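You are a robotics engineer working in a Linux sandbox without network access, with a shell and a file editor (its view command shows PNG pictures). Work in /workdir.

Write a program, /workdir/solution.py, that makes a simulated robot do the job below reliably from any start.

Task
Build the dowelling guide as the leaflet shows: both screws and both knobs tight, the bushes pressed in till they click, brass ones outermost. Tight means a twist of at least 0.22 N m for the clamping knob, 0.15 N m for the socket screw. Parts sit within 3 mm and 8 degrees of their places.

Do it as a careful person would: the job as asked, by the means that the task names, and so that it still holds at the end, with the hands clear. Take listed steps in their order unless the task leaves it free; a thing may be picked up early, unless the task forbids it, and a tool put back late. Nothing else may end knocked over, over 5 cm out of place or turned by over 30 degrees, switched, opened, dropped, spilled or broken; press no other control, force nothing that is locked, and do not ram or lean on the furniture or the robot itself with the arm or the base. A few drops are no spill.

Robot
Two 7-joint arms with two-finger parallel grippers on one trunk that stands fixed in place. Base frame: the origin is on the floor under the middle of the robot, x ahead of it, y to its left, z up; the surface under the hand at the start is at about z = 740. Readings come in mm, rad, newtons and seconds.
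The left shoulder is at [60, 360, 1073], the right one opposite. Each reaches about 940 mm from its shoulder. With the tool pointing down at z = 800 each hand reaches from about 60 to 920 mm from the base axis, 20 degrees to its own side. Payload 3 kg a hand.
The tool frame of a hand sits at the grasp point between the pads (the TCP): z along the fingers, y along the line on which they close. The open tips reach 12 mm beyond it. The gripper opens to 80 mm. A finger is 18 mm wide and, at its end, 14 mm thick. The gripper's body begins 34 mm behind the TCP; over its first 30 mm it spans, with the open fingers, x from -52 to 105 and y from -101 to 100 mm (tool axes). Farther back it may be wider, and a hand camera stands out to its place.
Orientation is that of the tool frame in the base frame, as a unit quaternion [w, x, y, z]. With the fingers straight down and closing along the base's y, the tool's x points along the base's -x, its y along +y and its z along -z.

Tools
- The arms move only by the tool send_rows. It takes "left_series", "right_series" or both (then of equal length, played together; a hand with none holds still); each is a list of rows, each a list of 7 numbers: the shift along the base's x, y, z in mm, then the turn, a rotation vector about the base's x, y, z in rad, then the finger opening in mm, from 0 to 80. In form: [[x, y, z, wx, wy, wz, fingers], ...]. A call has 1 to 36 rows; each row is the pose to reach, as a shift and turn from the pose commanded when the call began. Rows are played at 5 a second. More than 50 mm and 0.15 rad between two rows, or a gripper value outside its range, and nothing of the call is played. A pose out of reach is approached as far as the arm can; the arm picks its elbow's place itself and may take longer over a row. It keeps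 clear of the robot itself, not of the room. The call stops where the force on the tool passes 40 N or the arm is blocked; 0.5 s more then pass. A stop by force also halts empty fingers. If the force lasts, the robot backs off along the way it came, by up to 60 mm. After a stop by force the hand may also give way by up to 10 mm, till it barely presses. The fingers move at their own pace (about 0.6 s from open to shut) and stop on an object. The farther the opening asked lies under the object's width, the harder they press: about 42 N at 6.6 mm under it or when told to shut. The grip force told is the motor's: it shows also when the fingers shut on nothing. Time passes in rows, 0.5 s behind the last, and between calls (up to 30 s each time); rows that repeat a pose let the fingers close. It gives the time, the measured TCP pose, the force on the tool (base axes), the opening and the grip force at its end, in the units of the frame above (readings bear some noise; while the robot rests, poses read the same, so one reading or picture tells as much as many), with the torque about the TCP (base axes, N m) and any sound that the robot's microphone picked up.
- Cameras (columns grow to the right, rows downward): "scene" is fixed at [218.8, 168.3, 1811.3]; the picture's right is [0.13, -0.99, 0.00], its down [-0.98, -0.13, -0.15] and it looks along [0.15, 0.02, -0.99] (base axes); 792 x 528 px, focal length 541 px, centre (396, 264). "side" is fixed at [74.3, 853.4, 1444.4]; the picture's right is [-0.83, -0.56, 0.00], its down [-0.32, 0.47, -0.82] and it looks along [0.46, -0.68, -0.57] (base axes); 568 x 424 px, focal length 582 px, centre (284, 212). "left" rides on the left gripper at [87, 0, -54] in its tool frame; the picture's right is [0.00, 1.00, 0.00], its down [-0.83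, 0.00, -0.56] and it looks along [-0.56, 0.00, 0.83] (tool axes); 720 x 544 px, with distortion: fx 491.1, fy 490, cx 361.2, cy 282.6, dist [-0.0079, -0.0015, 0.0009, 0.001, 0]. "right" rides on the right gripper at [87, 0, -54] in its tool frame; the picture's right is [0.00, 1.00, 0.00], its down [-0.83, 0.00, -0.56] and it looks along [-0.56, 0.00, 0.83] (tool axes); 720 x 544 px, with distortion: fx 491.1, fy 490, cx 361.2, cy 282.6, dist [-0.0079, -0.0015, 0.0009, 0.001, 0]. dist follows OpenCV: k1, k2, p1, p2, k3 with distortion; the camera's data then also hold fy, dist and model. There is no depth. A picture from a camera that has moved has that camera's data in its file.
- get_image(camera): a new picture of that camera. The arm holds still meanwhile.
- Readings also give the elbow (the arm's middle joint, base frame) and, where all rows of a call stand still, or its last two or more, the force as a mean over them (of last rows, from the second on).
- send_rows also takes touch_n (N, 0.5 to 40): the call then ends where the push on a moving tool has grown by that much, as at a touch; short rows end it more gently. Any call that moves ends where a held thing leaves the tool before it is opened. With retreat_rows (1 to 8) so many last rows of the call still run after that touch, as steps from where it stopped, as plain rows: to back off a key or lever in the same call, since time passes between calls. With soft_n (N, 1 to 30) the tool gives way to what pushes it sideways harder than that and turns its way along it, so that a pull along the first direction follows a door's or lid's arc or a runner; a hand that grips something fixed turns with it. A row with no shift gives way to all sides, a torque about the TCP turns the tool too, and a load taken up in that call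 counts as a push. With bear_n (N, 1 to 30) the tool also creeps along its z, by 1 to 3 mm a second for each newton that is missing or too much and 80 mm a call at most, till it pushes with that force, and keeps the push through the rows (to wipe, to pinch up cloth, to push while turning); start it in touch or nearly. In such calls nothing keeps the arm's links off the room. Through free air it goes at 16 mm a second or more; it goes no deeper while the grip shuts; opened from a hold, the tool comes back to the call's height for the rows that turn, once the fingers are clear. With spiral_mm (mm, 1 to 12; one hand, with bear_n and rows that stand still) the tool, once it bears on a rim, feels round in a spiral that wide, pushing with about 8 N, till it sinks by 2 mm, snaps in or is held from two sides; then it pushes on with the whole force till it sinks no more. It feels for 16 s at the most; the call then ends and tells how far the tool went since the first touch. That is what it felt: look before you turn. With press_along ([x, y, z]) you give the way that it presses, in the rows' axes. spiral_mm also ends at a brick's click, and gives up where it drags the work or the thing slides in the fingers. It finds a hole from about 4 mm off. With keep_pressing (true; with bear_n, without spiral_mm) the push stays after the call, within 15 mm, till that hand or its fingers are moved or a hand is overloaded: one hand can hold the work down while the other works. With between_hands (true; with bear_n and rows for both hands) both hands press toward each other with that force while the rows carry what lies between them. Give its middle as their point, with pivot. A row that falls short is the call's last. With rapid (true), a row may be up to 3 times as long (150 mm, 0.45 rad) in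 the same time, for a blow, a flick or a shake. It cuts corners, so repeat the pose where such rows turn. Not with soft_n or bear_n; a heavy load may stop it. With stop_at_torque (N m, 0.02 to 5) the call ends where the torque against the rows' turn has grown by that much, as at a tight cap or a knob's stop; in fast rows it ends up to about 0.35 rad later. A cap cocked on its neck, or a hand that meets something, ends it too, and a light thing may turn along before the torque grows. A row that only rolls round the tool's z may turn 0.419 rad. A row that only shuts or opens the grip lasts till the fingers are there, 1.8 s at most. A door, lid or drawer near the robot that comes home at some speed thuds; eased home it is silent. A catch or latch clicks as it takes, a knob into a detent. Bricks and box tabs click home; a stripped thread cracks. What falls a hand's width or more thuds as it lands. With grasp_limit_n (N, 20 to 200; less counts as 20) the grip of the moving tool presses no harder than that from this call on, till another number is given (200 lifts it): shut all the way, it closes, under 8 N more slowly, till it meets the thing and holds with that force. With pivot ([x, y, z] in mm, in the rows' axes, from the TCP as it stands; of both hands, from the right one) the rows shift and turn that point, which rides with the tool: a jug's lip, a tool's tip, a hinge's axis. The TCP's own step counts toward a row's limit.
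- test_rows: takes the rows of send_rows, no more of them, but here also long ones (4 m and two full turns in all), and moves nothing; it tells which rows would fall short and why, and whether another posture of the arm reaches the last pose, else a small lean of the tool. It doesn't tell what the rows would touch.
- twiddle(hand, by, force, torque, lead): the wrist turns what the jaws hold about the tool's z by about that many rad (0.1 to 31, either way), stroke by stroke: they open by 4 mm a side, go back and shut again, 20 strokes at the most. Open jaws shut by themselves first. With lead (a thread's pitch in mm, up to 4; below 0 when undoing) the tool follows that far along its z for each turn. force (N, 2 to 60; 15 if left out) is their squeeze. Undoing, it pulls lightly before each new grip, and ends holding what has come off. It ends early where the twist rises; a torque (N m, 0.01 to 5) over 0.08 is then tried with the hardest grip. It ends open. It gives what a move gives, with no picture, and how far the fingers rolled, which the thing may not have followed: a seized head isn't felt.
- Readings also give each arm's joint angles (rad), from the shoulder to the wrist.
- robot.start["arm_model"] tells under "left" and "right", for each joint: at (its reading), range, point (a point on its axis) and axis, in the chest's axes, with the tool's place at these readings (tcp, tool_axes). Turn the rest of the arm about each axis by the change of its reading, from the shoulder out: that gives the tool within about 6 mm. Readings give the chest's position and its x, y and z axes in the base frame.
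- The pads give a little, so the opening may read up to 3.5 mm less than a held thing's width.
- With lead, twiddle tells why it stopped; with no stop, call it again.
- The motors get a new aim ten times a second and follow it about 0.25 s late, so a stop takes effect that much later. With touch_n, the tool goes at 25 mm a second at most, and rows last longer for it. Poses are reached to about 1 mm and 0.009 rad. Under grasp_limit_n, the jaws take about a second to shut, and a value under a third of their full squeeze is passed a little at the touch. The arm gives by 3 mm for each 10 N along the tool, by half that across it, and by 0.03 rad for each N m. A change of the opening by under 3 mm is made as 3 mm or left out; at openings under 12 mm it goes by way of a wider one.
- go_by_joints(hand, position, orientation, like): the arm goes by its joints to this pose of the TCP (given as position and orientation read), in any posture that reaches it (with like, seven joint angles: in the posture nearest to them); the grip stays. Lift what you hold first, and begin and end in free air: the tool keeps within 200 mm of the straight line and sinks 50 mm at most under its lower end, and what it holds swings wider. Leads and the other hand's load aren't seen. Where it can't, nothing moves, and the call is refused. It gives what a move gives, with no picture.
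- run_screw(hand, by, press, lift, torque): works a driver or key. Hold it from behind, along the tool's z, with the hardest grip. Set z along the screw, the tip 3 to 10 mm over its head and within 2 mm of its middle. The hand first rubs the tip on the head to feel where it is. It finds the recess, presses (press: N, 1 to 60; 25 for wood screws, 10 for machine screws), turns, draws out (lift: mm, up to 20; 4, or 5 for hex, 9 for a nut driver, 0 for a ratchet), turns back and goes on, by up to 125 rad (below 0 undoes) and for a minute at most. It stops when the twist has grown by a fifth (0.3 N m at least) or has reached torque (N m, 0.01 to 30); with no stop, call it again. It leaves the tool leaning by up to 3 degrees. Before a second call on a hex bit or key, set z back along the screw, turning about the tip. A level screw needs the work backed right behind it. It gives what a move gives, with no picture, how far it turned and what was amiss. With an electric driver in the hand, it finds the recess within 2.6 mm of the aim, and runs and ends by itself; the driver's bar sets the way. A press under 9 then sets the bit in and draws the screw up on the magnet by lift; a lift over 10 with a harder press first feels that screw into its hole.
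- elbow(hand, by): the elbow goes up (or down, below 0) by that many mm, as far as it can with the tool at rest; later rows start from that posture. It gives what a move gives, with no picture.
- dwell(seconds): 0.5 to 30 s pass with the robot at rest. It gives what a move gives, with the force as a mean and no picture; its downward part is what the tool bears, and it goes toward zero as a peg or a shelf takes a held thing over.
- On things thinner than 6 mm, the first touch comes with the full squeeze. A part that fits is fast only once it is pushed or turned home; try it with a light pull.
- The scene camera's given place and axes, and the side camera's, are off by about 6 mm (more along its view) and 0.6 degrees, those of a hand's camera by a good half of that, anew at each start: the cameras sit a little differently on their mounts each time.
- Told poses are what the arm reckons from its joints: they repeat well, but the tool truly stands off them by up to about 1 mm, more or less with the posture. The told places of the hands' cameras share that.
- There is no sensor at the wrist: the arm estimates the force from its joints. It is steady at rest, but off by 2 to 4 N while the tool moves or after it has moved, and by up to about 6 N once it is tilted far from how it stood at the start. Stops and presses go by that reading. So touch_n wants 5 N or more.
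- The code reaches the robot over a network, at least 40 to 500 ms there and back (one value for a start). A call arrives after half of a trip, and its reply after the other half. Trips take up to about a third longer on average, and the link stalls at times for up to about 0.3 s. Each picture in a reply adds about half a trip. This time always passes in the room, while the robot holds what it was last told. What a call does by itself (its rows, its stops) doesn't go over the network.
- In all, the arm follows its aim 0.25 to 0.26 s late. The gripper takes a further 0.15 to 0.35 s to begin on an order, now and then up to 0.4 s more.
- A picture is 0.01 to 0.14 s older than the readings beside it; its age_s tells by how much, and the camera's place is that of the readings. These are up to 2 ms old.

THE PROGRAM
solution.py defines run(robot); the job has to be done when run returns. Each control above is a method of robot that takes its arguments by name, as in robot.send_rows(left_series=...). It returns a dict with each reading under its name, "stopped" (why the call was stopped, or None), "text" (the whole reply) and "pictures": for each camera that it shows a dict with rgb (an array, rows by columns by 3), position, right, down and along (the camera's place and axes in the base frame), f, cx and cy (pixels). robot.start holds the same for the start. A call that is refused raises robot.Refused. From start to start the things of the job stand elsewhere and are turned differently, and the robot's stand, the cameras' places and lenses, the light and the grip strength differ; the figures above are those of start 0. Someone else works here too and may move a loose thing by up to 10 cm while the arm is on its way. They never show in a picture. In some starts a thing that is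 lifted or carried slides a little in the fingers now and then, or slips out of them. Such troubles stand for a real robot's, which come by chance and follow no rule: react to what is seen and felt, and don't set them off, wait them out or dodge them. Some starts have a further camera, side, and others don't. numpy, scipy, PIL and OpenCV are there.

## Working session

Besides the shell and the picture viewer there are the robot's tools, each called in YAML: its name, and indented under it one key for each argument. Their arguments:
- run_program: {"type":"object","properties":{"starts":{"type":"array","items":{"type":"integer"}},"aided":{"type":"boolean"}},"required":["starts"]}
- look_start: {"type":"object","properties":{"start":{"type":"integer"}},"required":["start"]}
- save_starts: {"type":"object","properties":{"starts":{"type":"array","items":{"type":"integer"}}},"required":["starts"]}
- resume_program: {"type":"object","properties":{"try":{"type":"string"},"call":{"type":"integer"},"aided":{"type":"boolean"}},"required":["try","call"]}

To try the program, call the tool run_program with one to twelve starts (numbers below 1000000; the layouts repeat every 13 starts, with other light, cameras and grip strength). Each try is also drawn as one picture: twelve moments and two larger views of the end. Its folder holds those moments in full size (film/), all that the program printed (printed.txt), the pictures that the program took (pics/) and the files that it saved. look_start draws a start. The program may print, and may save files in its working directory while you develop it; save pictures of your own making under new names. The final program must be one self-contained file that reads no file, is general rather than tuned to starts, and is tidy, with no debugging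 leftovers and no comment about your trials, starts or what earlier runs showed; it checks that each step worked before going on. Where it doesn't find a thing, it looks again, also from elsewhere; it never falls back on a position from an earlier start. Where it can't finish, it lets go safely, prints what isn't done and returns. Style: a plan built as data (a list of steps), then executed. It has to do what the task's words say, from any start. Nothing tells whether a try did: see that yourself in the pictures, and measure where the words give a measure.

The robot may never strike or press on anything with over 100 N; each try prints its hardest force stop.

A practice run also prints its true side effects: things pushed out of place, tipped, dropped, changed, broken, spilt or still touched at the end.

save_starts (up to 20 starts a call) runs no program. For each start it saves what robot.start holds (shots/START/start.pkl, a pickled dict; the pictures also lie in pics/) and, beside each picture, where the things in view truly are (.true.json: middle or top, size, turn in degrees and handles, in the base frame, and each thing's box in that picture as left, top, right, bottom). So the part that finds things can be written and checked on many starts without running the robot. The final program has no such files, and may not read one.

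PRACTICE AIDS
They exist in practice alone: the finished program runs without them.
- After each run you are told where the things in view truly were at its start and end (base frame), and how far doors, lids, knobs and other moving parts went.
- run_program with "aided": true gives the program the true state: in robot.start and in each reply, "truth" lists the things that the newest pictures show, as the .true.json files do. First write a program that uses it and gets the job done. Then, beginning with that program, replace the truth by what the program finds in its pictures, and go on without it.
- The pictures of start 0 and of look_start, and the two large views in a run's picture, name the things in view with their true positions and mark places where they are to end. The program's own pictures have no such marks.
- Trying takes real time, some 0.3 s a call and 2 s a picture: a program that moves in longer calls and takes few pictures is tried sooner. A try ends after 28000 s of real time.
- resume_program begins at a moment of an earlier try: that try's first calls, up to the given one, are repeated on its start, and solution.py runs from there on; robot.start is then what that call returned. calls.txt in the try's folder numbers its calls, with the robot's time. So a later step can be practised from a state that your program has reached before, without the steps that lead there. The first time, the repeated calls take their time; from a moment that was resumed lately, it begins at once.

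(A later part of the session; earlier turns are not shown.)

```bash
cd /workdir; cat src/i_grasp.py; cat scratch/dev.py
```

```text
# ---------------------------------------------------------------- choosing how to hold things

BODY = np.array([((-25, -101, -46), (25, 101, PALM)), ((-32, -103, -110), (32, 103, -46)), ((-53, -18, -86), (-28, 18, -44)),
                 ((30, -17, -72), (106, 17, -41)), ((-52, -52, -250), (52, 52, -110))], float)     # boxes in the tool frame


def finger_boxes(width, opening):
    """The room that the fingers pass through between that width and that opening."""
    return np.array([np.sort([(-half, side * width / 2, rear), (half, side * (opening / 2 + thickness), front)], axis=0)
                     for side in (1, -1)
                     for half, thickness, rear, front in ((9, 14, -8, TIP), (9.7, 19, -20, -8), (10.5, 26, PALM, -20))])


def box_skins(boxes, spacing):
    """Points on the boxes' sides and front faces."""
    skins = []
    for low, high in boxes:
        points = lattice(*(np.linspace(a, b, 2 + int((b - a) / step)) for a, b, step in zip(low, high, spacing))).reshape(-1, 3)
        skins.append(points[(points[:, :2] == low[:2]).any(1) | (points == high).any(1)])
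    return np.vstack(skins)


def box_distance(points, boxes):
    beyond = np.maximum(boxes[:, None, 0] - points, points - boxes[:, None, 1])
    return float(np.linalg.norm(np.maximum(beyond, 0), axis=2).min())


BODY_SKIN = box_skins(BODY, (10, 10, 22))


@cache
def finger_skin(width, opening):
    return box_skins(finger_boxes(width, opening), (3.1, 3.1, 6.5))


def has_room(relief, R, places, width, opening, margin, sparse=1):
    """For each of the TCP's places: whether the hand stays clear of the relief."""
    fingers, body = (places[..., None, :] + skin[::sparse] @ R.T for skin in (finger_skin(width, opening), BODY_SKIN))
    return (relief.gap(fingers, margin) > 0.6) & (relief.gap(body, margin + 4) > 1.5 * margin)


def roomiest(relief, tool, width, extra=0):
    """How far the fingers can open round a thing of that width, and a cost for how tight that is."""
    for cost, play, margin in ((0, 12, 4), (3, 8, 2.5), (7, 5, 1.5)):
        if has_room(relief, tool.R, tool.p, width, width + play + extra, margin):
            return cost, width + play + extra
    return np.inf, None


@dataclass(frozen=True, eq=False)
class Holds:
    """The ways to take a grip from one direction: the tool's rotation, and its places with their costs, in the
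    frame of the grip, whose x is the line on which the jaws close."""
    grip: Grip
    frames: list
    R: np.ndarray
    places: np.ndarray
    costs: np.ndarray


@cache
def holds(kind):
    found = []
    for grip in kind.grips:
        middle = (grip.low + grip.high) / 2 * Z
        turns = [turn(Z, side) for side in grip.sides] or [turn(Y, 90), turn(Y, -90)]
        frames = [Pose(middle + slide * Y, R) for slide in sorted(grip.slides, key=abs) for R in turns]
        height = grip.high - grip.low if grip.sides else grip.span
        patch = lattice([0], np.linspace(-0.5, 0.5, 9) * grip.span, np.linspace(-0.5, 0.5, 21) * height).reshape(-1, 3)
        for swivel in np.arange(0, 360, 7.5):
            R = turn(X, swivel) @ np.column_stack([Y, X, -Z])
            touch, skin = patch @ R, frames[0].inv()(kind.shape.skin[::3]) @ R
            wide = skin[np.abs(skin[:, 1]) > grip.width / 2 + 1]
            places, costs = [], []
            for u, depth in lattice(np.arange(-12.5, 13, 2.5), np.arange(1.3, 25)).reshape(-1, 2):
                v = TIP - depth - touch[:, 2].min()
                x, z = touch[:, 0] + u, touch[:, 2] + v
                on = (np.abs(x) <= 9) & (z >= PAD) & (z <= TIP)
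                if (on.mean() >= 0.2 and not ((np.abs(wide[:, 0] + u) < 10.8) & (wide[:, 2] + v < TIP + 1.5)).any()
                        and not ((np.abs(skin[:, 0] + u) < 30) & (skin[:, 2] + v < PALM + 4)).any()):
                    bite, spare = TIP - z[on].mean(), skin[:, 2].max() + v - TIP
                    places.append(-R @ (u, 0, v))
                    costs.append(8 * (1 - on.mean()) + 0.4 * abs(x[on].mean()) + 0.1 * abs(u)
                                 + 1.5 * max(0, 5 - bite) + 0.1 * abs(bite - 8) + 0.8 * max(0, 3 - spare))
            if places:
                order = np.argsort(costs)
                found.append(Holds(grip, frames, R, np.array(places)[order], np.array(costs)[order]))
    return found


@dataclass
class Move:
    """A hand's pose for taking or putting a thing, its opening there, and a cost for how awkward that is.
    `held` is the tool's pose in the thing's frame while the fingers are shut on it, `width` apart."""
    cost: float = np.inf
    hand: Hand = None
    tool: Pose = None
    held: Pose = None
    opening: float = None
    width: float = None


def cheapest(moves):
    return min(moves, key=lambda move: move.cost, default=Move())


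def picking(relief, hands, thing, wanted, onward, shunned, bound):
    """The best way to take a thing with a wanted tool rotation (in the thing's frame) at a cost under the bound.
    onward(hand, tool in the thing's frame, width) is the cost of going on from there."""
    options, best, known, least = [], Move(bound), {}, 0
    for group in holds(thing.kind):
        for frame in group.frames:
            local = frame.R @ group.R
            if not wanted(local) or (thing.pose.R @ local)[2, 2] > -0.5:
                continue
            for skew in (0, -8, 8, -16, 16):
                tool = Pose(thing.pose(frame.p), thing.pose.R @ local @ turn(X, skew))
                lean = 180 - tool.tilt
                cost = 0.15 * lean + 0.35 * abs(skew) + 0.1 * abs(frame.p[1]) + 6 * sum(angle(tool.R[:, 1], y) < 20 for y in shunned)
                options += [(cost + hand.effort(tool), hand, group, frame, tool, skew) for hand in hands if lean < 48]
    for cost, hand, group, frame, tool, skew in sorted(options, key=lambda option: option[0] + option[2].costs[0]):
        if cost + group.costs[0] + least >= best.cost:
            break
        width, extra = group.grip.width, abs(skew) // 2
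        places = tool.p + group.places @ group.R @ tool.R.T
        for k in np.flatnonzero(has_room(relief, tool.R, places, width, width + 5 + extra, 1.5, sparse=7)):
            if cost + group.costs[k] + least >= best.cost:
                break
            tightness, opening = roomiest(relief, Pose(places[k], tool.R), width, extra)
            if cost + group.costs[k] + tightness + least < best.cost:
                key, held = (hand, group, k, frame.p[1]), frame @ Pose(group.places[k], group.R)
                if key not in known:
                    known[key] = onward(hand, held, width)
                total = cost + group.costs[k] + tightness + known[key]
                if total < best.cost:
                    best, least = Move(total, hand, Pose(places[k], tool.R), held, opening, width), min(known.values())
    return best


def putting(relief, hand, goals, held, width, most_lean):
    """The best of the goals for a thing in whose frame the tool stands at `held`."""
    tools = [(0.3 * (180 - tool.tilt) + hand.effort(tool), tool) for tool in (goal @ held for goal in goals)
             if 180 - tool.tilt <= most_lean]
    best = Move()
    for cost, tool in sorted(tools, key=lambda entry: entry[0]):
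        if cost < best.cost:
            tightness, opening = roomiest(relief, tool, width)
            best = cheapest([best, Move(cost + tightness, hand, tool, held, opening, width)])
    return best


def hands_apart(given, given_width, taken, taken_width):
    """Whether two hands, at these poses, can come to a thing and leave it without touching each other."""
    fingers, boxes = finger_skin(taken_width, taken_width + 10), finger_boxes(given_width, given_width + 10)
    if box_distance((given.inv() @ taken)(fingers[::9]), boxes) < 2:
        return False
    for come, leave in ((0, 0), (15, 0), (0, 15), (40, 0), (0, 40), (80, 0), (0, 80)):
        local = backed(given, leave).inv() @ backed(taken, come)
        if (box_distance(local(fingers), boxes) < 2 or box_distance(local(fingers[::3]), BODY) < 6
                or box_distance(local(BODY_SKIN), np.vstack([boxes, BODY])) < 8):
            return False
    return True


def meeting(giver, taker, given, taken):
    """A cost and a pose in the air for a thing that passes between two hands, whose poses in its frame are told."""
    place, spread, options = np.array([440.0, 0, 950]), angle(given.axis, taken.axis) / 2, [(np.inf, None)]
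    for swivel in (0, -18, 18, -32, 32):
        across = turn(Z, swivel) @ Y * np.sin(np.radians(spread)) * giver.side
        down = -Z * np.cos(np.radians(spread))
        start = swing(given.axis, down - across)
        rolls = [turn(down - across, roll) @ start for roll in range(0, 360, 10)]
        for R in (R for R in rolls if angle(R @ taken.axis, down + across) < 12):
            pose = Pose(place - R @ (given.p + taken.p) / 2, R)
            options.append((0.1 * abs(swivel) + giver.effort(pose @ given) + taker.effort(pose @ taken), pose))
    return min(options, key=lambda option: option[0])


def passing(giver, given, width, takes):
    """The first of the other hand's takes that can be done, with its pose in the air."""
    for take in takes:
        if angle(given.axis, take.held.axis) > 72 and hands_apart(given, width, take.held, take.width):
            cost, air = meeting(giver, take.hand, given, take.held)
            if air:
                return replace(take, cost=take.cost + cost, tool=air @ take.held)
    return Move()


def straight_takes(relief, hand, kind, goals):
    """The ways for a hand to hold a thing along its axis such that it can put it at one of the goals."""
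    takes = []
    for group in holds(kind):
        if abs(group.R[2, 2]) > 0.999 and group.grip.sides:
            for place, cost in zip(group.places, group.costs):
                tool, width = Pose(place, group.R), group.grip.width
                if abs(place[1]) < 1 and putting(relief, hand, goals, group.frames[0] @ tool, width, 2).tool:
                    takes += [Move(cost + 0.1 * abs(frame.p[1]), hand, None, frame @ tool, width + 10, width)
                              for frame in group.frames[::1 if kind.period else 2]]
    return sorted(takes, key=lambda take: take.cost)


def tip_presses(hands, spot):
    """Costs, hands and poses in which the lowest part of the shut finger tips is at the spot."""
    presses, leans = [], [np.eye(3)] + [turn(turn(Z, way) @ X, lean) for lean in (12, 26) for way in range(0, 360, 45)]
    for R in (upright(yaw) @ lean for yaw in range(0, 360, 15) for lean in leans):
        ticks = [[-half * np.sign(rise)] if abs(rise) > 0.02 else [0, -0.6 * half, 0.6 * half] for rise, half in zip(R[2], (8, 13))]
        for x, y in lattice(*ticks).reshape(-1, 2):
            tool = Pose(spot - R @ (x, y, TIP), R)
            presses += [(0.3 * (180 - tool.tilt) + 0.3 * np.hypot(x, y) + hand.effort(tool), hand, tool) for hand in hands]
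    return sorted((press for press in presses if press[0] < np.inf), key=lambda press: press[0])


def drags(fixed, relief, hands, thing):
    """Ways to slide a thing along with the finger tips on its top: a cost, the hand, its first pose and the shift.
    The thing keeps off the fixed relief, the hand off the whole one."""
    skin, steps = thing.pose(thing.shape.skin), np.arange(0, 101, 4)
    tops = skin[skin[:, 2] > skin[:, 2].max() - 0.8]
    presses = cache(lambda *spot: [press for press in tip_presses(hands, spot) if has_room(relief, press[2].R, press[2].p, 0, 0, 2.5)])
    for way in (turn(Z, yaw) @ X for yaw in range(0, 360, 10)):
        gaps = np.array([np.percentile(skin[::5, 2] - fixed.at(skin[::5] + step * way, 1), 1) for step in steps])
        free = steps[np.logical_and.accumulate((gaps > min(gaps[:2].max(), 0) - 1.5) & (gaps < max(gaps[0], 0) + 2))]
        spot = np.round(tops[tops @ way > (tops @ way).max() - 24].mean(0))
        for length in (length for length in (free.max(initial=0), 0.55 * free.max(initial=0)) if length > 12):
            for cost, hand, tool in presses(*spot):
                if has_room(relief, tool.R, tool.p + np.linspace(0, length, 12)[:, None] * way, 0, 0, 2.5).all():
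                    yield cost + 0.05 * length, hand, tool, length * way
                    break


# ---- development helpers
import pickle, time, traceback, builtins
np.set_printoptions(suppress=True, linewidth=200, precision=1)
cv2.setNumThreads(1)
_F=open('trace.txt','w')
def note(*a):
    builtins.print(*a,file=_F); _F.flush()
class Enough(BaseException): pass
TROUBLES=3; LIMIT=2400; _NT=[0]
def print(*a):
    builtins.print(*a); note('PRINT',*a)
    _NT[0]+=1
    if _NT[0]>=TROUBLES: raise Enough()
NAMES={'work board':'board','base':'guide base','stand':'stand','washer rest':'rest','guide plate':'blue','stop bar':'stop bar','hex key':'hex key','knob':'knob','socket screw':'socket screw','washer':'wide washer','brass bush':'brass','steel bush':'steel','spacer':'spacer'}
class Spy:
    def __init__(s, robot):
        s.t0=time.time(); s.r=robot; s.start=robot.start; s.Refused=robot.Refused; s.st=dict(robot.start); s.truth=robot.start.get('truth'); s.n=0; s.cell=None; s.tag=''; s.pics=open('log.pkl','wb'); s.np=0
    def __getattr__(s,name):
        f=getattr(s.r,name)
        def g(**kw):
            if time.time()-s.t0>LIMIT: raise Enough()
            r=f(**kw); s.n+=1
            if r.get('truth') is not None: s.truth=r['truth']
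            if name=='get_image':
                pic=dict(r['pictures'][kw['camera']]); pic['png']=cv2.imencode('.jpg',pic.pop('rgb'),[1,97,cv2.IMWRITE_JPEG_SAMPLING_FACTOR,cv2.IMWRITE_JPEG_SAMPLING_FACTOR_444])[1]
                h=s.cell.hands[kw['camera']=='right']
                fr=[x.name for x in traceback.extract_stack()[-3:-2]]
                pickle.dump(dict(n=s.n,tag=fr[0],cam=kw['camera'],pic=pic,truth=r.get('truth'),cal=(h.mount,h.bias,h.white),world=dump(s.cell),st={k:v for k,v in s.st.items() if k not in('pictures','text','truth','arm_model')}),s.pics); s.pics.flush()
                note(f'   #{s.n} pic {s.np} {kw["camera"]} {fr[0]}'); s.np+=1
                return r
            extra=[l[:260] for l in r['text'].split('\n') if not l.startswith(('t:','left_','right_','chest','stops so far','left joints','right joints'))]
            s.st.update(r)
            hs=[kw['hand']] if 'hand' in kw else [h for h in('left','right') if h+'_series' in kw] or ['left','right']
            o={k:(round(v,2) if isinstance(v,float) else v) for k,v in kw.items() if not k.endswith('_series') and k!='hand'}
            for h in hs[:1]:
                note(f"   #{s.n} {r['t']} {name[:4]} {h[0]} {len(kw.get(h+'_series',[]))} {o or ''} p{r[h+'_position']} F{r[h+'_force']} T{r[h+'_torque'][2]} w{r[h+'_grip_width']}",extra or '')
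            return r
        return g
    def err(s,th):
        c=[t for t in s.truth or [] if NAMES[th.kind.name] in t['name']]
        if not c: return ''
        t=min(c,key=lambda t:np.linalg.norm(t['centre']-th.middle)); return f"err{th.middle-t['centre']} yaw {t['yaw']} tilt {t['tilt']}"
def dump(cell):
    return [(t.kind.name,t.pose.p,t.pose.R,t.seated,[h.name for h in cell.hands if h.load is t]) for t in cell.world.things]
def say(th): return f"{th.kind.name} {th.middle} yaw {th.pose.yaw:.1f} tilt {th.pose.tilt:.1f} {SPY.err(th)}"
_merit=merit; MERITS=[]
def merit(*a):
    m=_merit(*a); MERITS.append(round(float(m),2)); return m
def _wrap(name,tell):
    f=getattr(Cell,name)
    def g(self,*a,**k):
        t=time.process_time(); n=len(MERITS); pre=a[0].middle if a and isinstance(a[0],Thing) else None
        try: r=f(self,*a,**k)
        except Trouble: note(name,'RAISED',MERITS[n:][-6:]); raise
        note(name,tell(self,r,*a),'' if pre is None else f'moved {a[0].middle-pre}',MERITS[n:][-6:] or '',f'cpu {time.process_time()-t:.1f}'); return r
    setattr(Cell,name,g)
def _mv(m): return f"cost {m.cost:.1f} {m.hand.name} p{m.tool.p} lean {180-m.tool.tilt:.0f} yaw {m.hand.yaw(m.tool):.0f} held{m.held.p} psi {180-m.held.tilt:.0f} w {m.width} o {m.opening}" if m.tool else 'NONE'
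_wrap('refit',lambda c,r,th,*a:f'{r} {say(th)}')
_wrap('inspect',lambda c,r,th,*a:f'{r} {say(th)}')
_wrap('refit_load',lambda c,r,h,v:f'{say(h.load)} grasp {h.grasp(h.load.shape.middle)} rot {angle(h.grasp.axis,-Z):.1f}')
_wrap('plan_pick',lambda c,r,*a:_mv(r))
_wrap('plan_put',lambda c,r,*a:_mv(r))
_wrap('hand_over',lambda c,r,g,t:_mv(t))
_wrap('set_aside',lambda c,r,*a:'')
_wrap('calibrate',lambda c,r:[(h.mount[:3],np.degrees(h.mount[3:]),h.bias,h.white.round(2).tolist()) for h in c.hands])
_wrap('survey',lambda c,r,*a:'\n      '.join(['']+[say(t) for t in c.world.things]))
def save_state(cell,done):
    pickle.dump(dict(done=done,n=SPY.n,world=dump(cell),clutter=cell.world.clutter[::1].astype(np.float16),centre=cell.centre,surveys=cell.surveys,key=getattr(cell,'key_seat',None) and cell.key_seat.yaw,
        hands=[(h.mount,h.bias,h.white,h.opening,h.load_width,None if h.load is None else (h.grasp.p,h.grasp.R)) for h in cell.hands]),open(f'state{done}.pkl','wb'))
def load_state(cell,path):
    S=pickle.load(open(path,'rb')); KN={k.name:k for k in KINDS}
    cell.world.clutter=S['clutter'].astype(np.float32); cell.centre=S['centre']; cell.surveys=S['surveys']; cell.key_seat=Seat(KEY,STAND,(0,65,2),20,lean=3,yaw=S['key'])
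    for h,(h.mount,h.bias,h.white,h.opening,h.load_width,g) in zip(cell.hands,S['hands']): h.grasp=g and Pose(*g)
    for n,p,R,seated,held in S['world']:
        cell.world.things.append(Thing(KN[n],Pose(p,R),seated))
        for h in cell.hands:
            if h.name in held: h.load=cell.world.things[-1]
    SPY.n=S['n']; return S['done']
RESUME=None; UNTIL=99
_attempt=attempt; _run=run
def run(robot):
    global SPY,attempt
    T0=time.time(); SPY=Spy(robot); first=0
    if RESUME:
        SPY.start=dict(robot.start); SPY.start.update(robot.dwell(seconds=0.5)); SPY.start.setdefault('arm_model',{'left':{'point':[[60,360,0]]},'right':{'point':[[60,-360,0]]}}); SPY.st.update(SPY.start)
    init=Cell.__init__
    def init2(self,r):
        nonlocal first
        init(self,r); SPY.cell=self
        if RESUME: first=load_state(self,RESUME); SPY.n+=1
    Cell.__init__=init2; count=[0]
    def attempt(cell,title,*a):
        k=count[0]; count[0]+=1
        if k<first or k>=UNTIL: return True
        note(f'STEP {k} {title} call {SPY.n} t {SPY.st["t"]} real {time.time()-T0:.0f}')
        if k: save_state(cell,k)
        r=_attempt(cell,title,*a)
        if k+1==UNTIL: save_state(cell,k+1)
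        return r
    try: _run(SPY)
    except Enough: note('ENOUGH')
    except Exception: builtins.print(traceback.format_exc()[-1500:]); note(traceback.format_exc())
    builtins.print(f'last step {count[0]-1 if count[0]<len(PLAN) else min(UNTIL,len(PLAN))} calls {SPY.n} sim {SPY.st["t"]} real {time.time()-T0:.0f} cpu {time.process_time():.0f}')
```

```bash
cd /workdir; cat src/j_cell.py
```

```text
# ---------------------------------------------------------------- the robot at its work place

CRUISE = TABLE + 112    # the fingers, and what they carry, travel above this level
ACROSS_GRAIN = turn(Z, 40) @ X  # stereo needs its baseline slanted to the grain of the wood


@dataclass(frozen=True)
class Seat:
    """Where a part goes, in the frame of its anchor. It is guided over the last `entry` mm of its way down, and
    in once it is within `play` of the place. The hand may lean by `lean` degrees, and lets go `drop` mm early."""
    kind: Kind
    anchor: Kind
    place: tuple
    entry: float
    play: float = 3.0
    lean: float = 23.0
    drop: float = 0.0
    yaw: float = None

    def pose(self, world):
        return world.the(self.anchor).pose @ Pose(self.place, turn(Z, self.yaw or 0))

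    def goals(self, world, rise=0.0):
        pose = self.pose(world).shifted((self.drop + rise) * Z)
        return [pose @ likeness for likeness in self.kind.likenesses()] if self.yaw is None else [pose]


def nearest_turn(poses, pose):
    return max(poses, key=lambda other: np.trace(other.R @ pose.R.T))


class Cell:
    """Looks, moves, takes things and puts them down."""

    def __init__(self, robot):
        readings = dict(robot.start)
        self.hands = [Hand(robot, readings, name) for name in ("left", "right")]
        self.world, self.centre, self.surveys = World(), None, 0
        self.shunned = []   # closing directions of the grips that failed in this step

    def other(self, hand):
        return self.hands[hand is self.hands[0]]

    def relief(self, *without):
        return self.world.relief(*without, *(hand.load for hand in self.hands))

    # ------------------------------------------------------------ moving

    def together(self, *goals):
        """Move both hands at once, high above the table."""
        paths = [hand.between(hand.pose, goal, 45) for hand, goal in zip(self.hands, goals)]
        count = max(map(len, paths)) + 1
        for first in range(0, count, 36):
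            rows = {hand.name + "_series": hand.rows((path + path[-1:] * count)[first:min(count, first + 36)])
                    for hand, path in zip(self.hands, paths)}
            if self.hands[0].call("send_rows", **rows)["stopped"]:
                raise Trouble("a hand met something on its way")

    def travel(self, hand, goal, opening=None, alone=True):
        """Up, across at a level that clears everything, and down to the goal."""
        other = self.other(hand)
        if alone and np.linalg.norm(other.pose.p - other.home.p) > 30:
            self.travel(other, other.home, alone=False)
        relief, start = self.relief(), hand.pose
        outer = hand.width if opening is None else max(hand.width, opening)
        points = np.vstack([BODY_SKIN, finger_skin(0, round(outer))[::3]] + ([hand.grasp(hand.load.shape.sample)] if hand.load else []))
        for level in np.arange(CRUISE, CRUISE + 300, 8):
            ends = [Pose((*pose.p[:2], max(pose.p[2], level)), pose.R) for pose in (start, goal)]
            swept = np.array([pose(points) for pose in [ends[0]] + hand.between(*ends, 20)])
            if swept[..., 2].min() >= CRUISE and relief.gap(swept, 12).min() > 10:
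                break
        else:
            raise Trouble(f"the {hand.name} hand has no free way")
        if ends[0].p[2] > start.p[2] + 1 and opening is not None:
            hand.go((ends[0], 25))
        if opening is not None:
            hand.opening = opening
        hand.go(*[(ends[0], 25)] * bool(ends[0].p[2] > hand.pose.p[2] + 2), (ends[1], 42),
                *[(goal, 12)] * bool(ends[1].p[2] > goal.p[2]))

    def park(self):
        for hand in sorted(self.hands, key=lambda hand: -hand.pose.p[2]):
            if np.linalg.norm(hand.pose.p - hand.home.p) > 30:
                self.travel(hand, hand.home, alone=False)

    # ------------------------------------------------------------ looking

    def find_plate(self, views):
        """The rough pose of the blue plate, from views that all show it."""
        points = np.pad(Relief.ground_plan(2), ((0, 0), (0, 0), (0, 1)), constant_values=TABLE + 22)
        share = np.mean([view.sees(points) * BLUE.match(view.tints(points)) for view in views], axis=0) ** 2
        for clarity, cell, yaw in peaks(share, 1, 40, 208, 1):
            if clarity > 0.15:
                return Pose(points[cell] - 10 * Z, turn(Z, yaw))
        return None

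    def calibrate(self):
        """Work out, from views of the blue plate, how each camera sits and how the two arms' readings differ."""
        for hand in self.hands:
            hand.opening = 20.0
        for x, y in ((0, 0), (0, 130), (0, -130), (90, 0), (-60, 0)):
            self.together(*(Pose((390 + x, y + 200 * hand.side, 1100), turn(Z, -35 * hand.side) @ turn(Y, 5) @ DOWN)
                            for hand in self.hands))
            firsts = [hand.look() for hand in self.hands]
            if rough := self.find_plate(firsts):
                break
        else:
            raise Trouble("the blue plate is not to be seen")
        plates, slack = [], (20, 20, 0.1, 0.01, 0.01, 5)
        for hand, first in zip(self.hands, firsts):
            views = []
            for ahead, aside, distance, yaw, lean in ((0, 0, 230, 50, 5), (20, 0, 250, 0, 30), (-20, 130, 320, -20, 22),
                                                      (40, 0, 240, -90, 0), (40, 0, 250, -140, 25)):
                pose = viewpoint(rough.p + (ahead, aside * hand.side, 10), distance, yaw * hand.side, lean)
                self.together(*(pose if one is hand else one.home for one in self.hands))
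                views.append(hand.look())
            plate = self.find_plate(views) or rough
            plate = fit(PLATE.shape, plate, views, slack, (28, 20, 14, 10, 6, 4, 3, 2), calibrate=True)
            first.remount(views[0].mount)
            plate = fit(PLATE.shape, plate, views + [first], slack, (8, 6, 4, 3, 2, 2, 2), calibrate=True)
            if min(agreement(PLATE.shape, plate, [view]) for view in views) < 0.5:
                raise Trouble(f"the {hand.name} camera's views of the plate do not agree")
            border = plate(lattice((-45, -35, 35), np.arange(-100, 101, 10), [0]).reshape(-1, 3))
            hand.mount = first.mount
            hand.white = hand.white + np.median(np.vstack([view.tints(border[view.sees(border)]) for view in views]), axis=0)[:2]
            plates.append(plate.p)
        for hand, place in zip(self.hands, plates):
            hand.bias = hand.bias + np.mean(plates, axis=0) - place
        self.centre = np.mean(plates, axis=0) + 58 * X

    def photograph(self):
        """Pairs of views that cover the work place and the leaflets. Each time they are from elsewhere."""
        self.park()
        slant, shift = ((0, 0), (30, 25), (-30, -25), (-12, 40))[self.surveys % 4]
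        self.surveys += 1
        pairs = []
        for hand in self.hands[::-1]:
            hand.opening = 20.0
            for target, *aim in (((10 + 110 * hand.side + shift, 0, 0), 350, slant, 18 - 4 * hand.side),
                                 ((300, 150, 100), 400, 0, -18), ((120 + shift, 190, 0), 350, slant, 14),
                                 ((-100 + shift, 190, 0), 350, slant, 22)):
                pose = viewpoint(self.centre + np.multiply(target, (1, hand.side, 1)), *aim)
                across = unit(np.cross((pose @ CAMERA).axis, ACROSS_GRAIN))
                pairs.append([])
                for step in (-25, 25):
                    self.together(*(pose.shifted(step * across) if one is hand else one.home for one in self.hands))
                    pairs[-1].append(hand.look())
        return pairs

    def survey(self, *needed):
        """See where everything is: from above, then from close by where in doubt. Again if needed kinds are missing."""
        world = self.world
        for _ in range(3):
            survey = Survey(world, self.centre, self.photograph())
            doubts = survey.run()
            for kind in world.missing():
                for thing in [thing for thing in doubts if thing.kind is kind and world.vacant(kind, thing.pose)][:3]:
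                    if kind in world.missing() and self.inspect(thing, SURE) and world.vacant(kind, thing.pose):
                        world.add(kind, thing.pose)
            survey.mark_clutter()
            self.centre = next((board.pose.p + 12 * Z for board in world.all(BOARD)), self.centre)
            missing = [kind.name for kind in world.missing() if kind in (BOARD, BASE, *needed)]
            if not missing:
                return
        raise Trouble("not to be found: " + ", ".join(missing))

    def refit(self, thing, views):
        """Correct a thing's pose from new views. Tells whether they show it."""
        flat = min(thing.pose.tilt, 180 - thing.pose.tilt) < 0.5 or thing.seated
        slack = (3, 3, 0.01, 0.01, 0.01, 5) if flat else (1.5, 1.5, 0.2, 1, 1, 3)
        others, best = self.world.beside(thing), (0, None)
        for reaches in ((10, 6, 4, 3, 2), (30, 22, 15, 10, 6, 4, 3, 2)):
            if best[0] < SURE:
                pose = fit(thing.shape, thing.pose, views, slack, reaches, others)
                best = likeliest([best, (merit(thing.kind, pose, views, others), pose)])
        if best[0] > LIKELY:
            self.world.update(thing, best[1])
        return best[0] > LIKELY

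    def refit_load(self, hand, view):
        """Correct where the load sits in the fingers."""
        thing, best = hand.load, (0, None)
        for slide in (0, 4, -3, 8):
            if best[0] < SURE:
                pose = fit(thing.shape, thing.pose.shifted(-slide * Z), [view], (0.25, 0.2, 1, 0.3, 2, 0.3),
                           (14, 10, 6, 4, 3, 3), axes=hand.pose.R)
                best = likeliest([best, (merit(thing.kind, pose, [view], ()), pose)])
        if best[0] < 0.7 * LIKELY:
            raise Trouble(f"the {thing.kind.name} does not sit in the fingers as it should")
        thing.pose, hand.grasp = best[1], hand.pose.inv() @ best[1]

    def close_views(self, place):
        """Three views of a place from different sides."""
        hand = min(self.hands, key=lambda hand: np.linalg.norm(place - hand.shoulder) - 200 * bool(self.other(hand).load))
        relief, views = self.relief(), []
        for off in (100, 0, -100):
            poses = (viewpoint(place, distance, hand.mid_yaw(place) + off + more, 4)
                     for distance in (190, 230, 280, 340) for more in (0, 25, -25))
            pose = next((pose for pose in poses if has_room(relief, pose.R, pose.p, 0, 80, 10) and hand.effort(pose) < np.inf), None)
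            if pose:
                self.travel(hand, pose, None if hand.load else 30)
                views.append(hand.look())
        return views

    def inspect(self, thing, least=LIKELY):
        """Work out a thing's pose anew from close views. Tells whether it is still about where it was."""
        kind, world = thing.kind, self.world
        place = thing.pose(104 * Z) if kind is KEY else thing.middle
        views, others = self.close_views(place), world.beside(thing)
        ground = world.relief(thing, *(other for other in others if other.kind.grips and not other.seated))
        best = settle(kind, thing.pose, views, ground, others)
        for tilts in (kind.tilts, kind.all_tilts):
            if best[0] < SURE + 0.1:
                best = likeliest([best, search(kind, place, thing.pose.yaw, tilts, views, ground, others)])
        if best[0] > least:
            world.update(thing, best[1])
        return best[0] > least

    # ------------------------------------------------------------ taking

    def plan_pick(self, thing, seat):
        """The best grip on a thing: one that puts it in place, or lets the other hand take over, or sets it aside."""
        relief, goals, kind = self.relief(thing), seat.goals(self.world, -1.2), thing.kind
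        takes = cache(lambda hand: straight_takes(relief, self.other(hand), kind, goals))

        def off_axis(R):
            return min(angle(R[:, 2], -Z), angle(R[:, 2], Z) if kind.flips else 180)

        routes = ((0, lambda R: off_axis(R) <= seat.lean, lambda hand, held, width: putting(relief, hand, goals, held, width, seat.lean).cost),
                  (30, lambda R: angle(R[:, 2], -Z) > 72 or kind.flips, lambda hand, held, width: passing(hand, held, width, takes(hand)).cost),
                  (70, lambda R: True, lambda hand, held, width: 0.1 * off_axis(held.R)))
        best = Move(200)
        for toll, wanted, onward in routes:
            if toll < best.cost:
                move = picking(relief, self.hands, thing, wanted, onward, self.shunned, best.cost - toll)
                best = replace(move, cost=move.cost + toll) if move.tool else best
        return best

    def plan_drag(self, thing):
        """The best way to slide a thing to where it can be taken. Small loose parts in the way go along."""
        small = [other for other in self.world.beside(thing) if other.kind.tumbles and not other.seated]
        fixed, relief, options = self.relief(thing, *small), self.relief(thing), []
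        for cost, hand, tool, shift in drags(fixed, relief, self.hands, thing):
            moved = Thing(thing.kind, thing.pose.shifted(shift))
            bumps = relief.gap(moved.pose(moved.shape.sample), 1) < fixed.gap(moved.pose(moved.shape.sample), 1) - 2
            grip = picking(fixed if bumps else relief, self.hands, moved, lambda R: True, lambda *_: 0, (), 60)
            options.append((cost + 15 * bumps + grip.cost - 0.3 * np.linalg.norm(shift) * (not grip.tool), hand, tool, shift))
        if not options:
            raise Trouble(f"the {thing.kind.name} lies where the fingers cannot get at it")
        return min(options, key=lambda option: option[0])[1:]

    def drag(self, thing):
        hand, tool, shift = self.plan_drag(thing)
        self.travel(hand, backed(tool, 25), 0)
        hand.go((tool.shifted(8 * Z), 6))
        hand.feel(tool.shifted(-4 * Z), 6, 3)
        pressed = hand.pose.shifted(-2.5 * Z)
        hand.play([pressed] * 2 + hand.between(pressed, pressed.shifted(shift), 4) + [pressed.shifted(shift)], touch_n=25)
        hand.go((hand.pose.shifted(8 * Z), 4), (backed(hand.pose, 30).shifted(8 * Z), 10))
        self.survey(thing.kind)

    def close_on(self, hand, thing, move):
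        """Shut the fingers, which stand about at the move's pose, and check what they find."""
        hand.fingers(0)
        if not move.width - 4.5 < hand.width < move.width + 1.5:
            found = hand.width
            hand.fingers(move.opening)
            raise Trouble(f"the fingers shut to {found:.1f} mm on the {thing.kind.name}")
        off = hand.pose.inv()(move.tool.p) * (1, 0, 1)
        hand.load, hand.grasp, hand.load_width = thing, Pose(off) @ move.held.inv(), hand.width

    def pick(self, seat):
        """Take one of the loose things that go to the seat. Tells the hand that holds it."""
        if not self.world.loose(seat.kind):
            self.survey(seat.kind)
        place, inspected = seat.pose(self.world).p, []
        for _ in range(9):
            things = sorted(self.world.loose(seat.kind), key=lambda thing: np.linalg.norm(thing.middle - place))
            thing, move = next(((thing, move) for thing in things if (move := self.plan_pick(thing, seat)).tool), (things[0], Move()))
            if thing not in inspected and (thing.pose.tilt > 0.5 or not move.tool or self.shunned):
                inspected.append(thing)
                if not self.inspect(thing):
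                    raise Trouble(f"the {seat.kind.name} is no longer where it was")
                continue
            if not move.tool:
                self.drag(thing)
                inspected.clear()
                continue
            hand, was = move.hand, thing.pose
            self.travel(hand, backed(move.tool, 42), move.opening)
            if not self.refit(thing, [hand.look()]):
                raise Trouble(f"the {seat.kind.name} is no longer where it was")
            move.tool = thing.pose @ was.inv() @ move.tool
            if np.linalg.norm(thing.middle - was(thing.shape.middle)) < 3:
                break
        else:
            raise Trouble(f"the {seat.kind.name} does not keep still")
        self.shunned.append(move.tool.R[:, 1])
        hand.go((backed(move.tool, 30), 8))
        if hand.feel(move.tool):
            if np.linalg.norm(hand.pose.p - move.tool.p) > 3:
                raise Trouble(f"the fingers met something on their way to the {seat.kind.name}")
            hand.play([hand.pose.shifted(0.6 * Z)])
        self.close_on(hand, thing, move)
        hand.go((hand.pose.shifted(24 * Z), 6), (hand.pose.shifted(50 * Z), 13))
        self.refit_load(hand, hand.look())
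        self.shunned.pop()
        return hand

    def hand_over(self, giver, take):
        """Pass the giver's load to the other hand."""
        thing, taker = giver.load, take.hand
        self.travel(giver, take.tool @ take.held.inv() @ giver.grasp.inv())
        self.refit_load(giver, giver.look())
        take.tool = thing.pose @ take.held
        self.travel(taker, backed(take.tool, 150), take.opening, alone=False)
        try:
            taker.go((backed(take.tool, 70), 25), (backed(take.tool, 28), 10))
            if taker.feel(take.tool) and np.linalg.norm(taker.pose.p - take.tool.p) > 2.5:
                raise Trouble(f"the hands met in passing the {thing.kind.name}")
            self.close_on(taker, thing, take)
        except Trouble:
            taker.go((backed(taker.pose, 150), 15))
            raise
        giver.load = None
        giver.fingers(giver.width + 13)
        giver.go((backed(giver.pose, 30), 10), (backed(giver.pose, 150), 30))
        self.travel(giver, giver.home, alone=False)
        self.refit_load(taker, taker.look())

    def plan_put(self, hand, seat):
        return putting(self.relief(), hand, seat.goals(self.world, 1), hand.grasp.inv(), round(hand.load_width + 1), seat.lean + 7)

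    def fetch(self, seat):
        """Get a part into a hand such that it can be put at the seat. Tells that hand."""
        for _ in range(6):
            hand = next((hand for hand in self.hands if hand.load), None) or self.pick(seat)
            if self.plan_put(hand, seat).tool:
                return hand
            takes = straight_takes(self.relief(), self.other(hand), seat.kind, seat.goals(self.world, -1.2))
            take = passing(hand, hand.grasp.inv(), round(hand.load_width + 1), takes)
            if take.tool:
                self.hand_over(hand, take)
            else:
                self.set_aside(hand)
        raise Trouble(f"no grip on the {seat.kind.name} will put it in place")

    # ------------------------------------------------------------ putting

    def let_go(self, hand, opening):
        hand.load = None
        hand.fingers(opening)
        hand.go((hand.pose.shifted(15 * Z), 8), (hand.pose.shifted(45 * Z), 15))

    def set_aside(self, hand):
        """Lay the load down, in a way that it will stay, where the board has the most room."""
        thing, relief, board = hand.load, self.relief(), self.world.the(BOARD).pose
        kind, level = thing.kind, board.p[2] + 12
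        room = cv2.distanceTransform((np.abs(relief.at(Relief.ground_plan()) - level) < 1).astype(np.uint8), cv2.DIST_L2, 3)
        places = board(lattice(np.arange(-140, 101, 15), np.arange(-210, 211, 15), [12]).reshape(-1, 3))
        places = sorted(places, key=lambda p: 0.03 * np.linalg.norm(p - thing.middle) - min(room[Relief.cells(p)], 55))
        straight = DOWN @ hand.grasp.R
        rests = [tilt for tilt in kind.tilts + (180,) * kind.flips if abs(tilt - Pose(R=straight).tilt) < 48] or [Pose(R=straight).tilt]
        rest = swing(straight[:, 2], turn(Z, heading(straight[:, 2])) @ turn(Y, rests[0]) @ Z) @ straight
        for place in places[:150]:
            poses = [Pose(place - R @ kind.shape.middle, R) for R in (turn(Z, yaw) @ rest for yaw in range(0, 360, 15))]
            poses = [pose.shifted((level + 1 - pose(kind.shape.sample)[:, 2].min()) * Z) for pose in poses]
            poses = [pose for pose in poses if relief.gap(pose(kind.shape.sample), 10) > 0]
            move = putting(relief, hand, [pose.shifted(2 * Z) for pose in poses], hand.grasp.inv(), round(hand.load_width + 1), 48)
            if move.tool:
                self.travel(hand, move.tool.shifted(20 * Z))
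                hand.feel(move.tool.shifted(-8 * Z))
                return self.let_go(hand, move.opening)
        raise Trouble(f"there is no room to lay the {kind.name} down")

    def aim_at(self, hand, seat, clearance):
        """Bring the load over the seat, by sight, to that height above its entry. Tells the move that seats it."""
        world, move = self.world, self.plan_put(hand, seat)
        if not move.tool:
            raise Trouble(f"the {seat.kind.name} has shifted in the fingers")
        self.travel(hand, move.tool.shifted(max(CRUISE - seat.pose(world).p[2], seat.entry + 25) * Z))
        for look in range(4):
            view, before = hand.look(), move.tool
            self.refit_load(hand, view)
            for kind in dict.fromkeys((STAND if seat.anchor is STAND else BASE, seat.anchor)):
                if not self.refit(world.the(kind), [view]):
                    raise Trouble(f"the {kind.name} is no longer where it was")
            move.tool = nearest_turn(seat.goals(world), hand.load.pose) @ hand.grasp.inv()
            over = move.tool.shifted((seat.entry + clearance) * Z)
            hand.go(*[(Pose((*over.p[:2], hand.pose.p[2]), over.R), 10)] * (look == 0), (over, 10))
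            if look and np.linalg.norm(move.tool.p - before.p) < 1.5:
                break
        return move

    def lower(self, hand, seat):
        """Let the load down into the seat, feeling round where it catches. Tells the opening that frees it."""
        for _ in range(3):
            move = self.aim_at(hand, seat, 5)
            level, spirals = move.tool.p[2], 0
            hand.feel(move.tool.shifted(-(0 if seat.drop else 2) * Z))
            while hand.pose.p[2] > level + seat.play and spirals < 2:
                before, spirals = hand.pose.p[2], spirals + 1
                hand.play([hand.pose] * 3, bear_n=10, spiral_mm=3, press_along=[0, 0, -1])
                if hand.pose.p[2] > level + seat.play:
                    hand.feel(Pose((*hand.pose.p[:2], level - 1), hand.pose.R), force=12)
                if hand.pose.p[2] > before - 1:
                    break
            if hand.pose.p[2] <= level + seat.play:
                return move.opening
            hand.go((Pose((*hand.pose.p[:2], level + seat.entry + 12), hand.pose.R), 5))
        raise Trouble(f"the {seat.kind.name} does not go in")
```

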